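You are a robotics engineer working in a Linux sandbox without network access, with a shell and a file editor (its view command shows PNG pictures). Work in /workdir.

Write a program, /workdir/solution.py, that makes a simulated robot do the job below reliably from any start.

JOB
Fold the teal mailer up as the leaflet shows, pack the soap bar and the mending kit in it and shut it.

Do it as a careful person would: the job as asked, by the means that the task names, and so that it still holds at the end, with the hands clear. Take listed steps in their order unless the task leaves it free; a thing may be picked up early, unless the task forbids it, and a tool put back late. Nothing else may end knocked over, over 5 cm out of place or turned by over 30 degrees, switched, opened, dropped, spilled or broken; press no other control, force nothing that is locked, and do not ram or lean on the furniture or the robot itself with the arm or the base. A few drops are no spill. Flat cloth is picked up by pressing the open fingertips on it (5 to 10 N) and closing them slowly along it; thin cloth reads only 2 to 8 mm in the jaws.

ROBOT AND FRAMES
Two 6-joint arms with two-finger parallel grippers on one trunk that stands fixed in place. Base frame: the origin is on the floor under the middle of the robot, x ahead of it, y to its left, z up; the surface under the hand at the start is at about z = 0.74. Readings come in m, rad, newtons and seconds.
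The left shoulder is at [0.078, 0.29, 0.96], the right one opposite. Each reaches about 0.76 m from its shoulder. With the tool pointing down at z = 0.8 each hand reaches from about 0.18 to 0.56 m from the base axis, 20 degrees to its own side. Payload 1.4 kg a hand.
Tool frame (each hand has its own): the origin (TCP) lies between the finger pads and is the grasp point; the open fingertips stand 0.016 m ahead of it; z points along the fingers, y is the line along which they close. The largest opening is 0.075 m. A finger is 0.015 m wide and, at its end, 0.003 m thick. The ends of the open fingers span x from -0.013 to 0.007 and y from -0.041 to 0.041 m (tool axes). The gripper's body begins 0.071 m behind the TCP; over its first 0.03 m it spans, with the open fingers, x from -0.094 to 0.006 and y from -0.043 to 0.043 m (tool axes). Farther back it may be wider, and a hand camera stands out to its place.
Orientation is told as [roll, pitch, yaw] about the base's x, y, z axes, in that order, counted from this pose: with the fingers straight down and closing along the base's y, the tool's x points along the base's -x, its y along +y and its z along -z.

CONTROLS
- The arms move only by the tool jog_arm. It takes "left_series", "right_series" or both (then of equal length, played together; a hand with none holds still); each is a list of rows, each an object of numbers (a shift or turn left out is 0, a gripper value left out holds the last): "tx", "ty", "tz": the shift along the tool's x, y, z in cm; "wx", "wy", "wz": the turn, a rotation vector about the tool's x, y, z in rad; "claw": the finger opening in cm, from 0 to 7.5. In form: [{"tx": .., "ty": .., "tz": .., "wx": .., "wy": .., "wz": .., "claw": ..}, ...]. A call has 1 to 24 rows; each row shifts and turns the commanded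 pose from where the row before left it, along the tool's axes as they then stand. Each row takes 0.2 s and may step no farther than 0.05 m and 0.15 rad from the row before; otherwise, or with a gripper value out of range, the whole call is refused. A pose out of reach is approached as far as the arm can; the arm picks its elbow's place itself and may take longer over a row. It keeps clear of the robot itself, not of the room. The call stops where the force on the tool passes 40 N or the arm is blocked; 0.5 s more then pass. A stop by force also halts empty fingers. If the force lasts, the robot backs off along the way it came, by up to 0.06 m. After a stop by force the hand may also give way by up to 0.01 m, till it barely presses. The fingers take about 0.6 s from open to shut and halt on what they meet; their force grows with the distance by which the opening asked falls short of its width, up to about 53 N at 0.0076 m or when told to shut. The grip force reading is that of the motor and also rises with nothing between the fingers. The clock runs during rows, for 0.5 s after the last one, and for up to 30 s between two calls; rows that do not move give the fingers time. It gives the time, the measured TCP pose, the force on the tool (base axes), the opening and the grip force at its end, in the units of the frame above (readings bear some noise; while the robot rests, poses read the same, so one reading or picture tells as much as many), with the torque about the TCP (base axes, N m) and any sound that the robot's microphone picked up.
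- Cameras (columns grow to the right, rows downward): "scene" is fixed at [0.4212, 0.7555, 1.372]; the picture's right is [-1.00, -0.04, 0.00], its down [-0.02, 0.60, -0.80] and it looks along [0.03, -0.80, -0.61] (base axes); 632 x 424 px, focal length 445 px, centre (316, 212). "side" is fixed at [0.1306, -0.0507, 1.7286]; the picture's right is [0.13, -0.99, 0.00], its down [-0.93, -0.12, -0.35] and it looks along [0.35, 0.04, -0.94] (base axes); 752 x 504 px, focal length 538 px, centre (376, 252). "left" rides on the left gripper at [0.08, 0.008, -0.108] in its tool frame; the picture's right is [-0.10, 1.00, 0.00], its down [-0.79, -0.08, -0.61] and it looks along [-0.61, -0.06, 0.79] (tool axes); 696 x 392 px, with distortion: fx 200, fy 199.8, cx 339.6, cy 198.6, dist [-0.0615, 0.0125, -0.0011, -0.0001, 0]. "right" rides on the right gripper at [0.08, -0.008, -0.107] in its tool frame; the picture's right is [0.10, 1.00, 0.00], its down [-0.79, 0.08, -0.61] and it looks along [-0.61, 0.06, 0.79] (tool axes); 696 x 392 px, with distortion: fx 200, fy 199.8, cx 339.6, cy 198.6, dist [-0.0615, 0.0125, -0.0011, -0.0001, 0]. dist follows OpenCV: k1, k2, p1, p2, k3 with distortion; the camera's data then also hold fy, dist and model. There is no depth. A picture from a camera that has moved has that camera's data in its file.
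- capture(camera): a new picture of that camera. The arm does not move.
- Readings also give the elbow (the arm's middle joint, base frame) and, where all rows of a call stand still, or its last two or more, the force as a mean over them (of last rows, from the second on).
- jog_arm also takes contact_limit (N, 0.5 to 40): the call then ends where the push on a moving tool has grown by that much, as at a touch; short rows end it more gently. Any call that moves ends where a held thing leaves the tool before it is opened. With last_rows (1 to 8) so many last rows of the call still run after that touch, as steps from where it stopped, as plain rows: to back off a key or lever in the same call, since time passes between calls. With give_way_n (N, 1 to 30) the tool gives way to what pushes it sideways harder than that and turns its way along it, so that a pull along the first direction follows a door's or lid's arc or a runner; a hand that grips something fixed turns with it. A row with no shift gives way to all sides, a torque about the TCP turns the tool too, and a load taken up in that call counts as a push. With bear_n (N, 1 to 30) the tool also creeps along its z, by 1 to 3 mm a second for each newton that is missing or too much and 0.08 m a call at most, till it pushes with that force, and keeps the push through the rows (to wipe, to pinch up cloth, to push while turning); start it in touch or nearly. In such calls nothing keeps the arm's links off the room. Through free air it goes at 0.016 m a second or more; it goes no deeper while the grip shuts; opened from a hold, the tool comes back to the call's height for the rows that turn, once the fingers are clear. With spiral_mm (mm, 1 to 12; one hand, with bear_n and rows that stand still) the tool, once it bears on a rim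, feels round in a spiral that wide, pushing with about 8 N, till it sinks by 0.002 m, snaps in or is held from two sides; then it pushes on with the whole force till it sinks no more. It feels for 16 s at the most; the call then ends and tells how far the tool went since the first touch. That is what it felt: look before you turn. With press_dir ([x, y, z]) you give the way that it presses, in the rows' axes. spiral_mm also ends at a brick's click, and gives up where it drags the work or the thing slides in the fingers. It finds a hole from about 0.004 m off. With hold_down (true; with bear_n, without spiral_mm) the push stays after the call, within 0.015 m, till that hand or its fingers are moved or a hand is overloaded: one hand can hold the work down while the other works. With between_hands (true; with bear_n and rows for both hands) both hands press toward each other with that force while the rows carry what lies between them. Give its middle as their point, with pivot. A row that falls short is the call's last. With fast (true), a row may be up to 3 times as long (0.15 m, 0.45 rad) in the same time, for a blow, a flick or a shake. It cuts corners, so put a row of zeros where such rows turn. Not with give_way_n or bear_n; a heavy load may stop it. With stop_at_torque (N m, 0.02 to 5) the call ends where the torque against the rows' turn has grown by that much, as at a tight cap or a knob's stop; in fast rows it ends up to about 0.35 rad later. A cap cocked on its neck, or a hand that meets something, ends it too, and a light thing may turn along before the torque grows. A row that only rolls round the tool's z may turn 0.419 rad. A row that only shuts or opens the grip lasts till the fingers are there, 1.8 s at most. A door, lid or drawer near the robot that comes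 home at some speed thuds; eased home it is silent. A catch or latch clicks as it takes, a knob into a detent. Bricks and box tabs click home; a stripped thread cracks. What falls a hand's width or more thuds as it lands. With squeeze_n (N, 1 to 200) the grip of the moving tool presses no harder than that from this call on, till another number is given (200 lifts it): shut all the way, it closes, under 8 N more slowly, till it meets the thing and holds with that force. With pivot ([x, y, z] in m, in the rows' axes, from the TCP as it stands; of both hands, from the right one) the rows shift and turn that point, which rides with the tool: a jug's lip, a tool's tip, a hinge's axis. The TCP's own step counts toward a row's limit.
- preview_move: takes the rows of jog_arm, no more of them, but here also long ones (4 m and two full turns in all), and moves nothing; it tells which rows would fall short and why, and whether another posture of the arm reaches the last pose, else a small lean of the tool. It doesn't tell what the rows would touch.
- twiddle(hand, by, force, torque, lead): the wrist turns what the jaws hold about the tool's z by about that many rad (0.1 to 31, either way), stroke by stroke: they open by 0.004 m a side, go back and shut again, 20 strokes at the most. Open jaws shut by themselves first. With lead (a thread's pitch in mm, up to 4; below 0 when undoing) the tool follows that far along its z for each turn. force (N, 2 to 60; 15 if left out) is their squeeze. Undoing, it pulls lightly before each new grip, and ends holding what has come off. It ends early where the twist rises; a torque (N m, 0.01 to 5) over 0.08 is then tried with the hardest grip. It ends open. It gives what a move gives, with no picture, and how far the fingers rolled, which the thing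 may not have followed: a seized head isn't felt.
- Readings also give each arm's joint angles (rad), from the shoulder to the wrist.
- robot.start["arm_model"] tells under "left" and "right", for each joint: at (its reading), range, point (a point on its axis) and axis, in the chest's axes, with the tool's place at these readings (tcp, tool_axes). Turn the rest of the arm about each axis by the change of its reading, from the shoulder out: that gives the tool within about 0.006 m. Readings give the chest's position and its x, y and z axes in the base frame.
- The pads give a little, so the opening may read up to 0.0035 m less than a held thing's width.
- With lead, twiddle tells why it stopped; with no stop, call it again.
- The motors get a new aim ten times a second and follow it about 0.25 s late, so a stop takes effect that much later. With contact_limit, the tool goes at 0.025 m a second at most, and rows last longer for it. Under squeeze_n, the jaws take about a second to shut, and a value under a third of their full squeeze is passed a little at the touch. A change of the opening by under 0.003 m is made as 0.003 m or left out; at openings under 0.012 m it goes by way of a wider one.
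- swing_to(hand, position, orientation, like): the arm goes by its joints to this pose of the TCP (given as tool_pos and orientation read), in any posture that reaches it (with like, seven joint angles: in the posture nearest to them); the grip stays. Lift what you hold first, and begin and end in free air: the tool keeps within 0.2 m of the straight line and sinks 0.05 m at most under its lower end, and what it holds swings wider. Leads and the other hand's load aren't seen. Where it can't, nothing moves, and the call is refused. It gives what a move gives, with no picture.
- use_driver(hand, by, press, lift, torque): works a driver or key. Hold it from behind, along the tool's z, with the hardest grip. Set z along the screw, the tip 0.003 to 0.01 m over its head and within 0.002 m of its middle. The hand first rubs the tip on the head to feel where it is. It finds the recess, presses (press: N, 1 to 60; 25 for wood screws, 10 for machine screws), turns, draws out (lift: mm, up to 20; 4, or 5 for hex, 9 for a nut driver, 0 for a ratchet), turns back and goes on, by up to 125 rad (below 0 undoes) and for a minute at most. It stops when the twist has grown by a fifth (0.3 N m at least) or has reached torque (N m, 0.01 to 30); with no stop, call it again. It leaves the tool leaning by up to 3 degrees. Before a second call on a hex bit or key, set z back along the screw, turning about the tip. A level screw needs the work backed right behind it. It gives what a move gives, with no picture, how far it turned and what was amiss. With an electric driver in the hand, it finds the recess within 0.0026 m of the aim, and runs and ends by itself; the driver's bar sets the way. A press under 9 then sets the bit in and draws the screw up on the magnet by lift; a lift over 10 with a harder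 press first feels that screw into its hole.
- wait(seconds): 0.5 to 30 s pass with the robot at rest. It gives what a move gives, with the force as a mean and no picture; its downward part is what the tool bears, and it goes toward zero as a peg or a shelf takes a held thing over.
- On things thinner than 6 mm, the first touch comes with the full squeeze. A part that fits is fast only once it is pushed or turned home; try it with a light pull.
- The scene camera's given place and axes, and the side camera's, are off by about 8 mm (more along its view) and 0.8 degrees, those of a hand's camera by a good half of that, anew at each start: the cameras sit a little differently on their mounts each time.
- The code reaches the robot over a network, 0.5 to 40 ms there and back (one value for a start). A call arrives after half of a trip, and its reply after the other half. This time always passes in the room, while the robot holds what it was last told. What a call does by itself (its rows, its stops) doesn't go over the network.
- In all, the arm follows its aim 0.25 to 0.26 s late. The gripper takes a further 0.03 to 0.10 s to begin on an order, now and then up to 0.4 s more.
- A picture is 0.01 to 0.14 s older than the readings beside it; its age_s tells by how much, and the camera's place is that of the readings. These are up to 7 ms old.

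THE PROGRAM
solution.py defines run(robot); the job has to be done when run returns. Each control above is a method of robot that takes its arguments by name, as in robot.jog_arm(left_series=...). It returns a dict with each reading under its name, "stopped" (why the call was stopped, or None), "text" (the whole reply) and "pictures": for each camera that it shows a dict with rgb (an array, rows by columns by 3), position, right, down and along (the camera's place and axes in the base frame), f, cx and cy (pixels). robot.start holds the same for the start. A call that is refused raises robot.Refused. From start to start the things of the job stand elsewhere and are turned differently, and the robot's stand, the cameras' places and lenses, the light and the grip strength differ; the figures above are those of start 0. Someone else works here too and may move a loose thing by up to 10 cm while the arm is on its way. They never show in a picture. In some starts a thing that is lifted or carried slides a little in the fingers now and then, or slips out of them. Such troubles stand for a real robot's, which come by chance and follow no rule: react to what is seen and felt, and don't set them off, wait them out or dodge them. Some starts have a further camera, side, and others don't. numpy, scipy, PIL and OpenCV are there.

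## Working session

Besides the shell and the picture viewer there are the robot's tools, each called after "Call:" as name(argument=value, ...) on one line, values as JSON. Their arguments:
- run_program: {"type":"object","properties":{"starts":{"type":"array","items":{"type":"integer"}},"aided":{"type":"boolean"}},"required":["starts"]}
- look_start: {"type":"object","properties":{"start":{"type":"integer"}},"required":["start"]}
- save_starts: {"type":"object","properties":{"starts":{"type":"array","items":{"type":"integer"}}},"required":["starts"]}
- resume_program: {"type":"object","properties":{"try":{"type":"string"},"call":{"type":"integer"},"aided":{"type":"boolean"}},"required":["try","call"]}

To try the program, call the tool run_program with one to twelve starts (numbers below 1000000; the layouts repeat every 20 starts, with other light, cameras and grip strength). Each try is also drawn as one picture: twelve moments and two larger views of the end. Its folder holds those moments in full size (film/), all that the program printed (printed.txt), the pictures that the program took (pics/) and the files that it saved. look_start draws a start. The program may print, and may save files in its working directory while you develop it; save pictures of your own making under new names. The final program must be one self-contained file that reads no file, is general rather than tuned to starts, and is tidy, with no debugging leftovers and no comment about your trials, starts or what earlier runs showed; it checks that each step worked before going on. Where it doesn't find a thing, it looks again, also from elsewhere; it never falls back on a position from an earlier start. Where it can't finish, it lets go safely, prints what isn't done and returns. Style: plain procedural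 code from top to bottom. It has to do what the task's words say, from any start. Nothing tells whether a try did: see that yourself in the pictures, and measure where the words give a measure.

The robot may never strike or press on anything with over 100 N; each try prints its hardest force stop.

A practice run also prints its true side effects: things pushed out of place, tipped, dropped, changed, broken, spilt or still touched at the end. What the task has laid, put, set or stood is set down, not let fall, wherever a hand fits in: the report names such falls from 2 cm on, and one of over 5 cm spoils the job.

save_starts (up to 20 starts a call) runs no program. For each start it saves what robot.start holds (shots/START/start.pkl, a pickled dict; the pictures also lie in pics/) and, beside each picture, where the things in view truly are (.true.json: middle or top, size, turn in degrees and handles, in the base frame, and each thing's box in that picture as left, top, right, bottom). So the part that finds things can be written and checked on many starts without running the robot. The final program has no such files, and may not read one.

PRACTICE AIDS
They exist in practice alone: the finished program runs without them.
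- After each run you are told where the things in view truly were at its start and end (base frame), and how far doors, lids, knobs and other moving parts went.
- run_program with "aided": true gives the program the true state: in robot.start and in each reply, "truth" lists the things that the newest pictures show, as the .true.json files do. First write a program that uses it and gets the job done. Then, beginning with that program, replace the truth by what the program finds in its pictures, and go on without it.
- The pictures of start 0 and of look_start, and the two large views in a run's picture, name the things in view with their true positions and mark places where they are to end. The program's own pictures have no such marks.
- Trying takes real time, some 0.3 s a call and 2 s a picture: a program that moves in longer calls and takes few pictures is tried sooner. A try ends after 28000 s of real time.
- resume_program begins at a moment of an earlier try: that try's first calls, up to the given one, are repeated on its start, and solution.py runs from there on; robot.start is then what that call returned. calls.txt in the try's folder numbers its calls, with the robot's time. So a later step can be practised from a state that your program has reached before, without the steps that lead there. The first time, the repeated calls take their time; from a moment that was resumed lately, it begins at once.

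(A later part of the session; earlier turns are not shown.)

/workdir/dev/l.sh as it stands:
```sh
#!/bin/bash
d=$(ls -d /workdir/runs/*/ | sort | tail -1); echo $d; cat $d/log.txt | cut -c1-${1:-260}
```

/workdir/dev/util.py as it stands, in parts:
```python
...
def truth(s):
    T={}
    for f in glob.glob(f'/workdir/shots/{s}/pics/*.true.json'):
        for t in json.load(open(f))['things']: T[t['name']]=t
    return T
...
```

```bash
cd /workdir; dev/l.sh
```

```text
/workdir/runs/022_start0/
5 3 [181.8 138.2   4.2] [182.1 129.7   4.8] [(9.6, 4.0), (10.1, 4.5), (10.4, 4.8)] Lw=5 | b -0,-0,2 y1 t0
5 9 [182.1 138.5   3.4] [181.9 124.8   5. ] [(7.6, 2.4), (8.0, 2.7), (8.4, 3.0)] Lw=3 | b -0,-0,2 y1 t0
15 3 [181.5 137.    3.7] [180.9 128.9   4.2] [(8.3, 3.4), (8.5, 3.6), (8.7, 3.9)] Lw=4 | b -0,-0,2 y1 t0
15 6 [183.1 139.5   3.9] [182.  127.    4.5] [(8.7, 3.4), (8.7, 3.6), (9.0, 3.9)] Lw=4 | b -0,-0,2 y1 t0
15 9 [180.2 138.9   3. ] [179.9 125.4   4. ] [(8.9, 3.4), (9.2, 4.1), (9.4, 4.3)] Lw=4 | b -0,-0,2 y-0 t0
28 3 [182.1 137.9   3.3] [182.7 129.1   4.1] [(9.0, 4.5), (8.9, 4.7), (9.0, 4.9)] Lw=5 | b -0,-0,2 y-0 t0
28 6 [183.2 140.    3.2] [182.5 127.8   4.7] [(8.5, 3.4), (8.8, 3.9), (9.0, 4.1)] Lw=4 | b -0,-0,2 y-0 t0
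28 9 [184.2 139.9   3.1] [183.1 125.8   4.7] [(11.4, 6.3), (11.6, 6.9), (11.7, 7.0)] Lw=7 | b -0,-0,2 y-0 t0
40 6 [180.8 137.9   2.8] [179.  128.    3.5] [(7.5, 3.4), (7.6, 3.5), (7.8, 3.7)] Lw=4 | b -0,-1,2 y-0 t0
```

```bash
cd /workdir; ls; ls runs; cat dev/lib.py; cat solution.py; cat dev/l.sh
```

```text
dev
pics
runs
shots
solution.py
start0
v
002_start0
003_start0
004_start0
005_start0
006_start0
007_start0
008_start0
009_start0
010_start0
011_start0
012_start0
013_start0
014_start0
015_start0
016_start0
017_start0
018_start0
019_start0
020_start0
021_start0
022_start0
import numpy as np, cv2, pickle, time, os
from scipy.spatial.transform import Rotation as Rot
from kin import *
import fit as F
from util import proj
np.set_printoptions(suppress=True,linewidth=200,precision=1)
DOWN=np.diag([-1.,1,-1]); H=('left','right'); D=np.radians
class G: pass
g=G()
def log(*a):
    with open('log.txt','a') as f: print(*a,file=f)
def rv(v): return Rot.from_rotvec(v).as_matrix()
def vec(R): return Rot.from_matrix(R).as_rotvec()
def rz(a): return rv([0,0,a])
def Rx(a): return rv([D(a),0,0])
def Ry(a): return rv([0,D(a),0])
def Rz(a): return rv([0,0,D(a)])
def unit(v): v=np.asarray(v,float); return v/np.linalg.norm(v)
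def meas(h,r=None):
    r=r or g.r
    return np.array(r[h+'_tool_pos']), Rot.from_euler('xyz',r[h+'_orientation']).as_matrix()@DOWN
def qmeas(h): return ik(g.A[h],*meas(h),np.array(g.r[h+'_joint angles'])[IDX])[0]
KEEP=('A','q','claw','r','truth','x','S','C','n','seen','qd','b','F')
def init(robot,state=None):
    g.robot=robot; g.pics=[]
    if state:
        st=pickle.load(open(f'/workdir/runs/{state[0]}/state_{state[1]}.pkl','rb'))
        for k in st: setattr(g,k,st[k])
        if 'qd' not in st: g.qd={h:qmeas(h) for h in H}; g.b={h:g.q[h]-g.qd[h] for h in H}; g.F={h:np.zeros(6) for h in H}
        return
    g.r=robot.start; g.n=0; g.truth={}; note(g.r)
    g.A={h:arm(g.r,h) for h in H}; g.q={h:qmeas(h) for h in H}; g.claw={h:75 for h in H}
    g.qd=dict(g.q); g.b={h:np.zeros(6) for h in H}; g.F={h:np.zeros(6) for h in H}
    t=g.truth['teal mailer']; g.x=np.zeros(37); g.x[:3]=t['centre'][0]*1000,t['centre'][1]*1000,t['yaw']+90
    g.S=np.diag(np.r_[[1,1,.5],2*([1.2]*6+[5]*3+[.5]*3+[.8]*3+[1.]*2)]**2)
    g.C={}
    for h in H:
        p=g.r['pictures'][h]; tp,tR=meas(h); m=F.mount(p,tp,tR,g.r[h+'_opening'])
        g.C[h]=(m[0],m[1]+m[2])
def save():
    d={k:getattr(g,k) for k in KEEP}; d['r']={k:v for k,v in g.r.items() if k not in('pictures',)}
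    pickle.dump(d,open(f'state_{g.n}.pkl','wb'))
def note(r):
    g.seen=set()
    for t in r.get('truth',[]) or []:
        n=t['name'].replace('teal mailer ',''); g.truth[n]=t; g.seen.add(n)
SH={'front wall':'F','back wall':'B','lid':'lid','tuck flap':'tuck'}
for s,S in (('left','L'),('right','R')):
    for a,b in (('outer wall','o'),('wall top','t'),('inner wall','i'),('front ear','fe'),('back ear','be'),('lid wing','w')): SH[s+' '+a]=S+b
def angles():
    s=' '.join(f"{SH[n]}={g.truth[n]['now']:.0f}" for n in SH if n in g.seen and abs(g.truth[n]['now'])>=1)
    if 'teal mailer' in g.seen:
        t=g.truth['teal mailer']; p=Rz(g.x[2]).T@(np.array(t['centre'])*1000-[g.x[0],g.x[1],740])
        s+=f" | b {p[0]:.0f},{p[1]:.0f},{p[2]:.0f} y{t['yaw']+90-g.x[2]:.0f} t{t['tilt']}"
    return s
def par(h,x=None):
    x=g.x if x is None else x
    return x[3:20] if h=='left' else x[20:37]
def sag(h,q):
    p,R,J,pt,_=fk(g.A[h],q,True); c=p+R@[-0.04,0,-0.11]
    s=np.zeros(6)
    for i in (3,4): s[i]=0.75*J[3:,i]@np.cross(c-pt[i],[0,0,-8.8])
    return s
def q2M(h,q,x=None):
    x=g.x if x is None else x; y=par(h,x)
    p,R=fk(g.A[h],q+D(y[:6]+sag(h,q))); M=Rz(x[2])
    B=rv(D([y[15],y[16],0])); o=g.A[h]['pt'][0]*1000
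    return M.T@(o+B@(p*1000-o)+y[6:9]-[x[0],x[1],740]),M.T@B@R
def M2q(h,pose,q0):
    y=par(h); M=Rz(g.x[2])
    B=rv(D([y[15],y[16],0])); o=g.A[h]['pt'][0]*1000
    q,e=ik(g.A[h],(o+B.T@(M@pose[0]+[g.x[0],g.x[1],740]-y[6:9]-o))/1000,B.T@M@pose[1],q0)
    return np.clip(q-D(y[:6]+sag(h,q)),g.A[h]['rng'][:,0]+0.01,g.A[h]['rng'][:,1]-0.01),e
def camM(h,q,x=None):
    p,R=q2M(h,q,x); y=par(h,x)
    return R@rv(D(y[9:12]))@g.C[h][0], p+R@(g.C[h][1]+y[12:15])
def now(h): return q2M(h,qmeas(h))
def cmd(h): return q2M(h,g.q[h])
def frame(z,y=None,x=None):
    z=unit(z)
    if y is not None: x=unit(np.cross(y,z)); y=np.cross(z,x)
    else: y=unit(np.cross(z,x)); x=np.cross(y,z)
    return np.stack([x,y,z],1)
TIP=(0,0,16)
def P(p,R,tip=TIP): return np.asarray(p,float)-R@np.asarray(tip,float),R
def at(pose,tip=TIP): return pose[0]+pose[1]@np.asarray(tip,float)
def call(name,**k):
    r=getattr(g.robot,name)(**k); g.n+=1; note(r)
    if 'left_tool_pos' in r: g.r=r
    return r
def interp(a,b,t): return a[0]+(b[0]-a[0])*t, a[1]@rv(vec(a[1].T@b[1])*t)
KP=np.array([75,72,75,10,10,10.]); DEAD=D([0.22,0.85,0.7,0.47,0.42,0.27])
def W(p,R,o=None,F=(0,0,0),tip=TIP):
    """waypoint: TCP place, axes, opening, wrench about the TCP"""
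    r=R@np.asarray(tip,float); F=np.asarray(F,float)
    return (np.asarray(p,float)-r,R,o,np.r_[F,np.cross(r,F)/1000])
def full(w,h): return (w[0],w[1],w[2] if len(w)>2 and w[2] is not None else None,w[3] if len(w)>3 else np.zeros(6))
def des(h): return q2M(h,g.qd[h])+(g.claw[h],g.F[h])
def jcmd(h,q,Fw,b):
    J=fk(g.A[h],q,True)[2]; M=Rz(g.x[2])
    return np.clip(q+J.T@np.r_[M@Fw[:3],M@Fw[3:]]/KP+b,g.A[h]['rng'][:,0]+0.005,g.A[h]['rng'][:,1]-0.005)
def go(left=None,right=None,v=150,w=0.7,lc=None,rc=None,tag='',hold=0,quiet=False,**kw):
    paths={h:([p] if isinstance(p,tuple) else list(p)) for h,p in zip(H,(left,right)) if p is not None}
    for h,c in zip(H,(lc,rc)):
        if c is not None:
            g.claw[h]=c
            if h not in paths: paths[h]=[des(h)]
    n=max(len(p) for p in paths.values())
    for h in paths: paths[h]=[full(x,h) for x in paths[h]+[paths[h][-1]]*(n-len(paths[h]))]
    seq={h:[] for h in paths}; cur={h:des(h) for h in paths}
    for i in range(n):
        k=1
        for h in paths:
            a,b=cur[h],paths[h][i]; q1,e=M2q(h,b,g.qd[h])
            k=max(k,np.linalg.norm(b[0]-a[0])/min(v*0.2,34),np.linalg.norm(vec(a[1].T@b[1]))/min(w*0.2,0.11),np.linalg.norm(b[3][:3]-a[3][:3])/3,abs(q1-g.qd[h]).max()/(w*0.2))
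        k=int(np.ceil(k-1e-6))
        for h in paths:
            a,b=cur[h],paths[h][i]; c0=g.claw[h]; c1=c0 if b[2] is None else b[2]
            for j in range(k):
                t=(j+1)/k; q,e=M2q(h,interp(a,b,t),g.qd[h])
                if e>0.004: log('UNREACHABLE',h,i,e,np.degrees(q)); raise SystemExit
                g.b[h]=np.clip(g.b[h]+6*(q-g.qd[h]),-DEAD,DEAD); g.qd[h]=q; g.F[h]=a[3]+(b[3]-a[3])*t
                seq[h].append((jcmd(h,q,g.F[h],g.b[h]),c0+(c1-c0)*t))
            cur[h]=b; g.claw[h]=c1
    for h in seq: seq[h]+=[seq[h][-1]]*hold
    return play(seq,tag,quiet,**kw)
def play(seq,tag='',quiet=False,**kw):
    N=len(next(iter(seq.values())))
    for s in range(0,N,24):
        args={}; old=dict(g.q)
        for h in seq:
            rows=[]; a=fk(g.A[h],g.q[h])
            for qq,c in seq[h][s:s+24]:
                b=fk(g.A[h],qq); t=a[1].T@(b[0]-a[0])*100; w_=vec(a[1].T@b[1])
                row=dict(tx=t[0],ty=t[1],tz=t[2],wx=w_[0],wy=w_[1],wz=w_[2],claw=c/10)
                rows.append({k:float(x) for k,x in row.items()}); a=b; g.q[h]=qq
            args[h+'_series']=rows
        r=call('jog_arm',**args,**kw)
        extra=[l for l in r['text'].split('\n') if not l.startswith(('time','left_','right_','chest','left joints','right joints','stops so'))]
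        if (not quiet and s+24>=N) or extra: report(tag,list(seq),extra)
        save()
        if r['stopped'] or any('short' in l or 'reach' in l for l in extra): log(r['text'][-600:]); raise SystemExit
    return r
def felt(h):
    """force that the tool puts on the world, from the joints' give"""
    q=qmeas(h); J=fk(g.A[h],q,True)[2][:3]; J=J+np.cross(fk(g.A[h],q,True)[2][3:].T,meas(h)[1]@[0,0,0.016]).T
    w=1/(DEAD*KP); return Rz(g.x[2]).T@np.linalg.lstsq((J*w).T,(g.q[h]-g.b[h]-q)*KP*w,rcond=None)[0]
def report(tag='',hands=H,extra=()):
    s=f"#{g.n} {tag}"
    for h in hands:
        p=at(now(h)); e=p-at(des(h)); Fo=felt(h)
        s+=f" {h[0].upper()}{p} e{np.round(e).astype(int)} F{np.round(Fo).astype(int)} o{g.r[h+'_opening']*1000:.1f}"
    log(' '.join((s+' | '+angles()).split()),*[e[:110] for e in extra])
def snap(*cams,tag='',show=True):
    for c in cams:
        r=call('capture',camera=c); p=r['pictures'][c]
        pickle.dump(dict(pic=p,cam=c,r={k:v for k,v in g.r.items() if k not in('pictures','text')},truth=r.get('truth'),tag=tag),open(f'pic_{g.n:03d}.pkl','wb'))
        im=p['rgb']
        if c not in H:
            q=proj(p,(np.array([g.x[0],g.x[1],780])+Rz(g.x[2])@[40,0,0])/1000); x=int(np.clip(q[0]-170,0,im.shape[1]-340)); y=int(np.clip(q[1]-110,0,im.shape[0]-200))
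            im=im[y:y+200,x:x+340]
        else: im=im[:320,70:620]
        if show: g.pics.append((c,f'{g.n} {tag}',im))
    if show: log(f'#{g.n} snap',*cams,tag,angles()); montage()
    save(); return p
def montage(cols=3):
    w,h=510,300; ims=[]
    for c,t,im in g.pics:
        im=cv2.resize(im,(w,h),interpolation=cv2.INTER_CUBIC).copy(); cv2.putText(im,c+' '+t,(4,18),0,0.6,(255,255,0),2); ims.append(im)
    for k in range(0,len(ims),12):
        a=ims[k:k+12]
        while len(a)%cols: a.append(0*ims[0])
        cv2.imwrite(f'/workdir/v/m{k//12}.png',np.vstack([np.hstack(a[i:i+cols]) for i in range(0,len(a),cols)])[...,::-1])
PN=F.samples(F.half)
def look(h,show=False,update=True,sel=None,rads=(25,15,8,4,2,2)):
    p=snap(h,show=show); q=qmeas(h); R0,t0=camM(h,q)
    Pp,Nn=PN
    if sel is not None: k=sel(Pp); Pp,Nn=Pp[k],Nn[k]
    R,t,n,m=F.fit(p,R0,t0,Pp,Nn,rads)
    y=par(h); Rt=R@(rv(D(y[9:12]))@g.C[h][0]).T; pose=(t-Rt@(g.C[h][1]+y[12:15]),Rt)
    def res(x):
        Rc,tc=camM(h,q,x); a=Rc.T@(at(q2M(h,q,x))-tc)
        return np.r_[t+R@a-(tc+Rc@a),np.degrees(vec(R@Rc.T))]
    e=res(g.x); log(f'#{g.n} look {h} n={n} m={m:.2f} err',e)
    a=at(pose)-t; B=np.zeros((6,6)); B[:3,:3]=np.cross(np.eye(3),a).T/100; B[:3,3:]=np.eye(3); B[3:,:3]=np.eye(3)*0.573; Cv=B@F.fit.cov@B.T
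    if update and m<0.3:
        x0=g.x.copy(); x=x0.copy()
        for _ in range(2):
            e=res(x); J=np.stack([(e-res(x+d*0.01))/0.01 for d in np.eye(37)],1)
            K=g.S@J.T@np.linalg.inv(J@g.S@J.T+np.diag([.4,.4,.2,.02,.02,.02])+Cv); x=x0+K@(e+J@(x-x0))
        g.S=g.S-K@J@g.S; g.x=x; save()
    return pose
def shift(pose,d): return (pose[0]+np.asarray(d,float),pose[1])
def turn(pose,c,R): c=np.asarray(c,float); return (c+R@(pose[0]-c),R@pose[1])+tuple(pose[2:3])
def settle(h,pose,n=2,tol=0.7,tip=TIP,**k):
    go(**{h:pose},**k)
    for _ in range(n):
        a=now(h); e=at(pose,tip)-at(a,tip); dR=pose[1]@a[1].T
        if np.abs(e).max()<tol: break
        c=cmd(h); go(**{h:P(at(c,tip)+e,dR@c[1],tip)},hold=1,quiet=True)
def calibrate():
    for a,b,ya,t in ((-40,190,-20,10),(50,140,70,-20),(-10,120,0,-30),(20,170,-50,0)):
        go(left=P([a,b,90],Rx(t)@Rz(-ya)@DOWN),right=P([a,-b,90],Rx(-t)@Rz(ya)@DOWN),hold=2,quiet=True)
        look('left'); look('right')

def tips(h):
    p=now(h); o=g.r[h+'_opening']*500+2
    return at(p,(0,-o,16)),at(p,(0,o,16))
def rep(h): log('   -y',tips(h)[0],'+y',tips(h)[1],'grip',g.r[h+'_grip_force'])

SG={'left':1,'right':-1}
def both(f,**k): return go(left=f(1),right=f(-1),**k)
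def T(s,tilt=0,pitch=0,yaw=0): return Rx(-s*tilt)@Ry(-pitch)@Rz(s*yaw)@DOWN
def sync():
    t=g.truth['teal mailer']; q=dict(g.q); a=t['yaw']+90
    ax=[g.truth[k]['axis'] for k in ('front wall',) if k in g.seen]
    g.x[:3]=t['centre'][0]*1000,t['centre'][1]*1000,a; save()
def up(d=25,hands=H,**k): go(**{h:shift(now(h),[0,0,d]) for h in hands},quiet=True,**k)
def sd(a): return np.sin(D(a))
def cd(a): return np.cos(D(a))
import sys; sys.path.insert(0,'/workdir/dev')
from lib import *
def run(robot):
    init(robot,('021_start0',15))
    for t,N,dn in ((5,3,4),(5,9,6),(15,3,4),(15,6,4),(15,9,6),(28,3,3),(28,6,3),(28,9,4),(40,6,2)):
        def pose(v,z,F=(0,0,0),u=178,o=75,p=22): return W([u,v,z],T(1,t,p),o,F,(5,o/2,16))
        go(left=pose(137,14),quiet=True,w=0.4)
        go(left=[pose(136,0),pose(136,0,(0,0,-dn))],v=40,w=0.3,quiet=True); z0=tips('left')[1]
        go(left=[pose(129,0,(0,-max(N,dn*1.3),-dn*0.7)),pose(129,0,(0,-N,-dn*0.5))],v=40,w=0.3,quiet=True); z1=tips('left')[1]
        go(left=pose(128,11,(0,-N,0.7)),v=50,quiet=True); s=[]
        for i in range(3):
            s.append((round(float(tips('left')[1][2]),1),g.truth['left lid wing']['now']))
            if s[-1][1]<1.5: break
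            call('wait',seconds=1)
        log(t,N,z0,z1,s,angles())
        if g.truth['left lid wing']['now']>20: break
        go(left=[pose(131,6),pose(140,14)],quiet=True,v=60)
#!/bin/bash
d=$(ls -d /workdir/runs/*/ | sort | tail -1); echo $d; cat $d/log.txt | cut -c1-${1:-260}
```

```bash
cd /workdir; cat dev/kin.py dev/fit.py dev/util.py dev/reach.py; cat start0/pics/000_scene.json
```

```text
import numpy as np
from scipy.spatial.transform import Rotation as Rot
IDX=[0,1,3,4,5,6]
def rod(a,t):
    K=np.array([[0,-a[2],a[1]],[a[2],0,-a[0]],[-a[1],a[0],0]]); return np.eye(3)+np.sin(t)*K+(1-np.cos(t))*K@K
def arm(st,h):
    m=st['arm_model'][h]; C=np.array(st['chest position'])
    ax=np.array(m['axis'])[IDX]; ax/=np.linalg.norm(ax,axis=1)[:,None]
    return dict(at=np.array(m['at'])[IDX],pt=np.array(m['point'])[IDX]+C,ax=ax,p=np.array(m['tcp'])+C,R=Rot.from_matrix(np.array(m['tool_axes']).T).as_matrix(),rng=np.array(m['range'])[IDX])
def fk(A,q,full=False):
    R=np.eye(3);t=np.zeros(3);ax=[];pt=[];fr=[]
    for i in range(6):
        ax.append(R@A['ax'][i]);pt.append(R@A['pt'][i]+t)
        Q=rod(A['ax'][i],q[i]-A['at'][i]); t=t+R@(A['pt'][i]-Q@A['pt'][i]); R=R@Q; fr.append((R,t))
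    p=R@A['p']+t; Rt=R@A['R']
    if not full: return p,Rt
    ax=np.array(ax);pt=np.array(pt)
    return p,Rt,np.vstack([np.cross(ax,p-pt).T,ax.T]),pt,fr
def ik(A,p,R,q=None,it=40):
    q=np.array(A['at'] if q is None else q,float)
    for _ in range(it):
        a,B,J,_,_=fk(A,q,True); e=np.r_[p-a,Rot.from_matrix(R@B.T).as_rotvec()]
        if abs(e).max()<1e-5: break
        d=np.linalg.solve(J.T@J+1e-4*np.eye(6),J.T@e); q=np.clip(q+d*min(1,0.4/abs(d).max()),A['rng'][:,0],A['rng'][:,1])
    return q,np.linalg.norm(e[:3])+0.2*np.linalg.norm(e[3:])
import numpy as np, cv2
from scipy.spatial.transform import Rotation as Rot
from scipy.ndimage import map_coordinates
from scipy.optimize import least_squares
from util import proj
TH=3.0
half=[(-117,0),(-117,109),(-101,135),(-58,135),(-58,88),(-54,88),(-54,154),(-49,154),(-49,220),(49,220),(49,154),(54,154),(54,88),(58,88),(58,135),(101,135),(115,109),(115,85),(120,77),(123,94),(138,112),(166,131),(198,131),(216,77),(222,77),(222,72),(262,72),(274,66),(279,54),(279,0)]
def samples(half,step=4):
    P=[];N=[]
    for a,b in zip(half,half[1:]):
        a=np.array(a,float);b=np.array(b,float);L=np.linalg.norm(b-a)
        if L<9: continue
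        d=(b-a)/L;n=np.array([-d[1],d[0]])
        for t in np.linspace(3,L-3,max(2,int(L/step))):
            p=a+d*t
            for s in (1,-1): P.append([p[0],s*p[1],0]);N.append([n[0],s*n[1],0])
    return np.array(P),np.array(N)
def cam(pic,R,t):
    q=dict(pic); q['position']=t; q['right'],q['down'],q['along']=R.T; return q
def camM(pic,c,Rm):
    R=np.stack([pic['right'],pic['down'],pic['along']],1); R=Rot.from_matrix(R).as_matrix()
    return Rm.T@R, Rm.T@(pic['position']-c)*1000
def edges(pic,R,t,P,N,rad):
    img=pic['rgb'].astype(float); c=cam(pic,R,t)
    X=P.copy(); X[:,2]=np.where(((t-P)*N).sum(1)>0,0,TH)
    D=(X-t)@R; vis=(D[:,2]>20)&(np.hypot(D[:,0],D[:,1])<2.1*D[:,2])
    q=proj(c,X); tg=proj(c,X+np.cross(N,[0,0,1]))-q; n=np.stack([-tg[:,1],tg[:,0]],1); n/=np.linalg.norm(n,axis=1)[:,None]
    n*=np.sign(((proj(c,X+N)-q)*n).sum(1))[:,None]
    s=np.arange(-rad-4,rad+4.01,0.5); pts=q[:,None]+s[None,:,None]*n[:,None]
    vis&=(pts[...,0].min(1)>0)&(pts[...,1].min(1)>0)&(pts[...,0].max(1)<img.shape[1]-1)&(pts[...,1].max(1)<img.shape[0]-1)
    v=np.stack([map_coordinates(img[...,k],[pts[...,1],pts[...,0]],order=1,mode='nearest') for k in range(3)],-1)
    teal=(v[...,1]-v[...,0])/(v[...,1]+v[...,0]+10); warm=(v[...,0]-v[...,2])/(v[...,0]+v[...,2]+10)
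    gr=v[:,9:-7,0]-v[:,7:-9,0]
    ok=(teal[:,:-16]>0.12)&(warm[:,16:]>0.08)&(v[:,16:,0]>70)
    sc=np.where(ok,gr,0); j=sc.argmax(1); i=np.arange(len(j)); vis&=sc[i,j]>12
    w=np.stack([np.maximum(gr[i,np.clip(j+k,0,gr.shape[1]-1)],0) for k in range(-2,3)],1); off=(w*np.arange(-2,3)).sum(1)/(w.sum(1)+1e-9)
    e=q+n*(s[8:-8][j]+0.5*off)[:,None]
    return X[vis],e[vis],n[vis],vis
def fit(pic,R,t,P,N,rads=(25,15,8,4,2,2)):
    for rad in rads:
        X,e,n,vis=edges(pic,R,t,P,N,rad)
        if len(X)<20: fit.cov=np.eye(6)*1e4; return R,t,0,9
        def f(x): return ((proj(cam(pic,Rot.from_rotvec(x[:3]/100).as_matrix()@R,t+x[3:]),X)-e)*n).sum(1)
        r=least_squares(f,np.zeros(6),loss='cauchy',f_scale=max(0.4,rad/6))
        R=Rot.from_rotvec(r.x[:3]/100).as_matrix()@R; t=t+r.x[3:]
    fit.cov=np.linalg.inv(r.jac.T@r.jac+1e-6*np.eye(6))*0.8**2
    return R,t,len(X),np.median(abs(r.fun))
half=[(-116.5,10),(-116.5,85),(-114,86),(-113.5,110),(-99,135),(-61,135),(-58,132),(-58,88),(-55.5,88),(-55.5,152.5),(-51.5,153),(-48.5,220),(48.5,220),(51.5,153),(55.5,152.5),(55.5,88),(58,88),(58,132),(61,135),(99,135),(113.5,110),(114,86),(120,79),(124.5,95),(132,105),(143,115),(164,131),(197,131),(215.5,78),(222,78),(222,72.5),(259,72.5),(273,67),(279,53),(279,0)]
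def find_tip(rgb,q):
    x0,y0=int(q[0])-20,int(q[1])-14
    a=cv2.resize(rgb[y0:y0+48,x0:x0+40].astype(np.float32),None,fx=4,fy=4,interpolation=cv2.INTER_LINEAR)
    f=a.max(-1)+1.5*(a.max(-1)-a.min(-1))
    lv=np.percentile(f[120:],20)
    n,lab,st,_=cv2.connectedComponentsWithStats((f<lv+55).astype(np.uint8))
    k=np.bincount(lab[-1])[1:].argmax()+1; top=st[k,1]
    if top<2 or top>120: return None
    xs=np.nonzero(lab[top+8]==k)[0]
    if not 10<xs.max()-xs.min()<34: return None
    return np.array([x0+(xs.mean()+0.5)/4-0.5,y0+top/4-0.5])
def mount(pic,tp,tR,opening,x=5.3):
    Rc=Rot.from_matrix(tR.T@np.stack([pic['right'],pic['down'],pic['along']],1)).as_matrix(); tc=tR.T@(pic['position']-tp)*1000
    X=np.array([[x,s*(opening*500+2.4),16] for s in(-1,1)])
    q=[find_tip(pic['rgb'],a) for a in proj(cam(pic,Rc,tc),X)]
    if any(a is None for a in q): return None
    r=least_squares(lambda d:(proj(cam(pic,Rc,tc+d),X)-q).ravel(),np.zeros(3))
    return Rc,tc,r.x,r.fun
import json,glob,pickle,numpy as np,cv2
def truth(s):
    T={}
    for f in glob.glob(f'/workdir/shots/{s}/pics/*.true.json'):
        for t in json.load(open(f))['things']: T[t['name']]=t
    return T
def start(s): return pickle.load(open(f'/workdir/shots/{s}/start.pkl','rb'))
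def proj(p,P):
    d=np.asarray(P)-p['position']
    x=d@p['right'];y=d@p['down'];z=d@p['along']
    x=x/z;y=y/z
    if 'dist' in p:
        k1,k2,p1,p2,k3=p['dist'];r2=x*x+y*y;g=1+k1*r2+k2*r2*r2+k3*r2**3
        x,y=x*g+2*p1*x*y+p2*(r2+2*x*x),y*g+p1*(r2+2*y*y)+2*p2*x*y
    return np.stack([p['f']*x+p['cx'],p.get('fy',p['f'])*y+p['cy']],-1)
def mframe(T):
    c=np.array(T['teal mailer']['centre'])
    a=np.radians(T['teal mailer']['yaw']+90)
    if 'teal mailer left inner wall' in T and 'teal mailer right inner wall' in T:
        d=np.array(T['teal mailer left inner wall']['handles'][0])-T['teal mailer right inner wall']['handles'][0]
        a=np.arctan2(d[1],d[0])-np.pi/2
    return c,a
def rect(p,c,a,z=0.7425,res=0.0005,u=(-0.16,0.32),v=(-0.26,0.26)):
    U,V=np.meshgrid(np.arange(u[1],u[0],-res),np.arange(v[1],v[0],-res),indexing='ij')
    P=np.stack([c[0]+U*np.cos(a)-V*np.sin(a),c[1]+U*np.sin(a)+V*np.cos(a),0*U+z],-1)
    q=proj(p,P).astype(np.float32)
    return cv2.remap(p['rgb'],q[...,0],q[...,1],cv2.INTER_CUBIC)
import sys; sys.path.insert(0,'/workdir/dev')
from lib import *
from util import start
st=start(0); AR={h:arm(st,h) for h in H}
def solve(h,pose,x0,q=None,y0=0):
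    p=(pose[0]+[x0,y0,740])/1000
    return ik(AR[h],p,pose[1],q,it=60)
if __name__=='__main__':
    np.set_printoptions(precision=3)
    A=AR['left']; print(A['rng'].T); print(A['at']); print(A['pt']); print(A['ax']); print(A['p'])
    np.set_printoptions(precision=0)
    print('min pitch for the left tip at (x,y), z=5/60/130; tilt 0 | tilt 25 | tilt 55')
    for y in (0,40,80,120,200):
        row=[]
        for x in (280,350,420,480,540,600):
            c=[]
            for t in (0,25,55):
                d=[]
                for z in (5,60,130):
                    ok=[p for p in range(-40,91,5) if solve('left',P([x,y,z],T(1,t,p)),0)[1]<0.001][:1] if 0 else None
                    for p in range(-40,91,10):
                        if solve('left',P([x,y,z],T(1,t,p)),0)[1]<0.001: break
                    d.append(str(p))
                c.append('/'.join(d))
            row.append(f'x{x}: '+' | '.join(c))
        print('y',y); print('  '+'\n  '.join(row))
{"position": [0.4212, 0.7555, 1.372], "right": [-0.9993, -0.0373, 0.0], "down": [-0.0226, 0.6049, -0.796], "along": [0.0297, -0.7954, -0.6053], "f": 445.0, "cx": 316.0, "cy": 212.0, "age_s": 0.022}
```

View /workdir/start0/pics/000_scene.png

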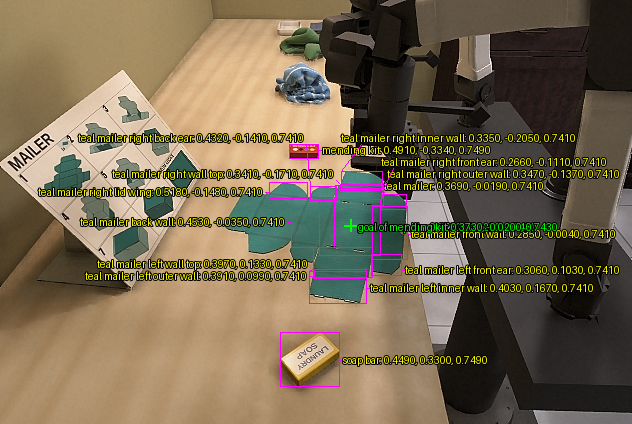

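```bash
cd /workdir; ls v | head -80; python3 -c "
import sys; sys.path.insert(0,'dev')
from util import *
T=truth(0)
for k,t in T.items(): print(k,{a:b for a,b in t.items() if a not in('name','box')})
" | cut -c1-420
```

```text
leaf.png
m0.png
m1.png
m2.png
rect.png
scenes0.png
scenes1.png
sides.png
t.png
top.png
teal mailer {'centre': [0.369, -0.019, 0.741], 'size': [0.176, 0.108, 0.003], 'yaw': -100.0, 'tilt': 0, 'foot_top_z': [0.74, 0.743]}
soap bar {'centre': [0.449, 0.33, 0.749], 'size': [0.085, 0.05, 0.019], 'yaw': 41.0, 'tilt': 0, 'foot_top_z': [0.74, 0.759]}
teal mailer inside {'top': [0.373, -0.02, 0.743], 'size': [0.132, 0.081], 'yaw': -100.0}
mending kit {'centre': [0.491, -0.334, 0.749], 'size': [0.078, 0.048, 0.018], 'yaw': -180.0, 'tilt': 0, 'foot_top_z': [0.74, 0.758]}
teal mailer right outer wall {'centre': [0.347, -0.137, 0.741], 'moves': 'turns', 'axis': [-0.98, 0.18, 0.0], 'pivot': [0.353, -0.106, 0.741], 'now': -0.0, 'shut_open': [90.0, 0.0]}
teal mailer right front ear {'centre': [0.266, -0.111, 0.741], 'handles': [[0.267, -0.129, 0.741]], 'moves': 'turns', 'axis': [-0.98, 0.18, 0.0], 'pivot': [0.269, -0.087, 0.741], 'now': -0.0, 'shut_open': [90.0, 0.0]}
teal mailer right wall top {'centre': [0.341, -0.171, 0.741], 'moves': 'turns', 'axis': [-0.98, 0.18, 0.0], 'pivot': [0.341, -0.168, 0.741], 'now': 0.0, 'shut_open': [90.0, 0.0]}
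teal mailer right inner wall {'centre': [0.335, -0.205, 0.741], 'handles': [[0.33, -0.228, 0.741]], 'moves': 'turns', 'axis': [-0.98, 0.18, 0.0], 'pivot': [0.34, -0.175, 0.741], 'now': 0.0, 'shut_open': [90.0, 0.0]}
teal mailer left front ear {'centre': [0.306, 0.103, 0.741], 'handles': [[0.313, 0.12, 0.741]], 'moves': 'turns', 'axis': [0.98, -0.18, 0.0], 'pivot': [0.299, 0.08, 0.741], 'now': -0.0, 'shut_open': [90.0, 0.0]}
teal mailer right back ear {'centre': [0.432, -0.141, 0.741], 'handles': [[0.425, -0.159, 0.741]], 'moves': 'turns', 'axis': [-0.98, 0.18, 0.0], 'pivot': [0.438, -0.118, 0.741], 'now': 0.0, 'shut_open': [90.0, 0.0]}
teal mailer front wall {'centre': [0.285, -0.004, 0.741], 'moves': 'turns', 'axis': [0.18, 0.98, 0.0], 'pivot': [0.316, -0.009, 0.741], 'now': 0.0, 'shut_open': [90.0, 0.0]}
teal mailer left wall top {'centre': [0.397, 0.133, 0.741], 'moves': 'turns', 'axis': [0.98, -0.18, 0.0], 'pivot': [0.396, 0.13, 0.741], 'now': 0.0, 'shut_open': [90.0, 0.0]}
teal mailer left outer wall {'centre': [0.391, 0.099, 0.741], 'moves': 'turns', 'axis': [0.98, -0.18, 0.0], 'pivot': [0.385, 0.068, 0.741], 'now': -0.0, 'shut_open': [90.0, 0.0]}
teal mailer left inner wall {'centre': [0.403, 0.167, 0.741], 'handles': [[0.407, 0.19, 0.741]], 'moves': 'turns', 'axis': [0.98, -0.18, 0.0], 'pivot': [0.398, 0.136, 0.741], 'now': 0.0, 'shut_open': [90.0, 0.0]}
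teal mailer back wall {'centre': [0.453, -0.035, 0.741], 'moves': 'turns', 'axis': [-0.18, -0.98, 0.0], 'pivot': [0.422, -0.029, 0.741], 'now': -0.0, 'shut_open': [90.0, 0.0]}
teal mailer right lid wing {'centre': [0.518, -0.148, 0.741], 'handles': [[0.524, -0.173, 0.741]], 'moves': 'turns', 'axis': [-0.98, 0.18, 0.0], 'pivot': [0.52, -0.125, 0.741], 'now': 0.0, 'shut_open': [90.0, 0.0]}
```

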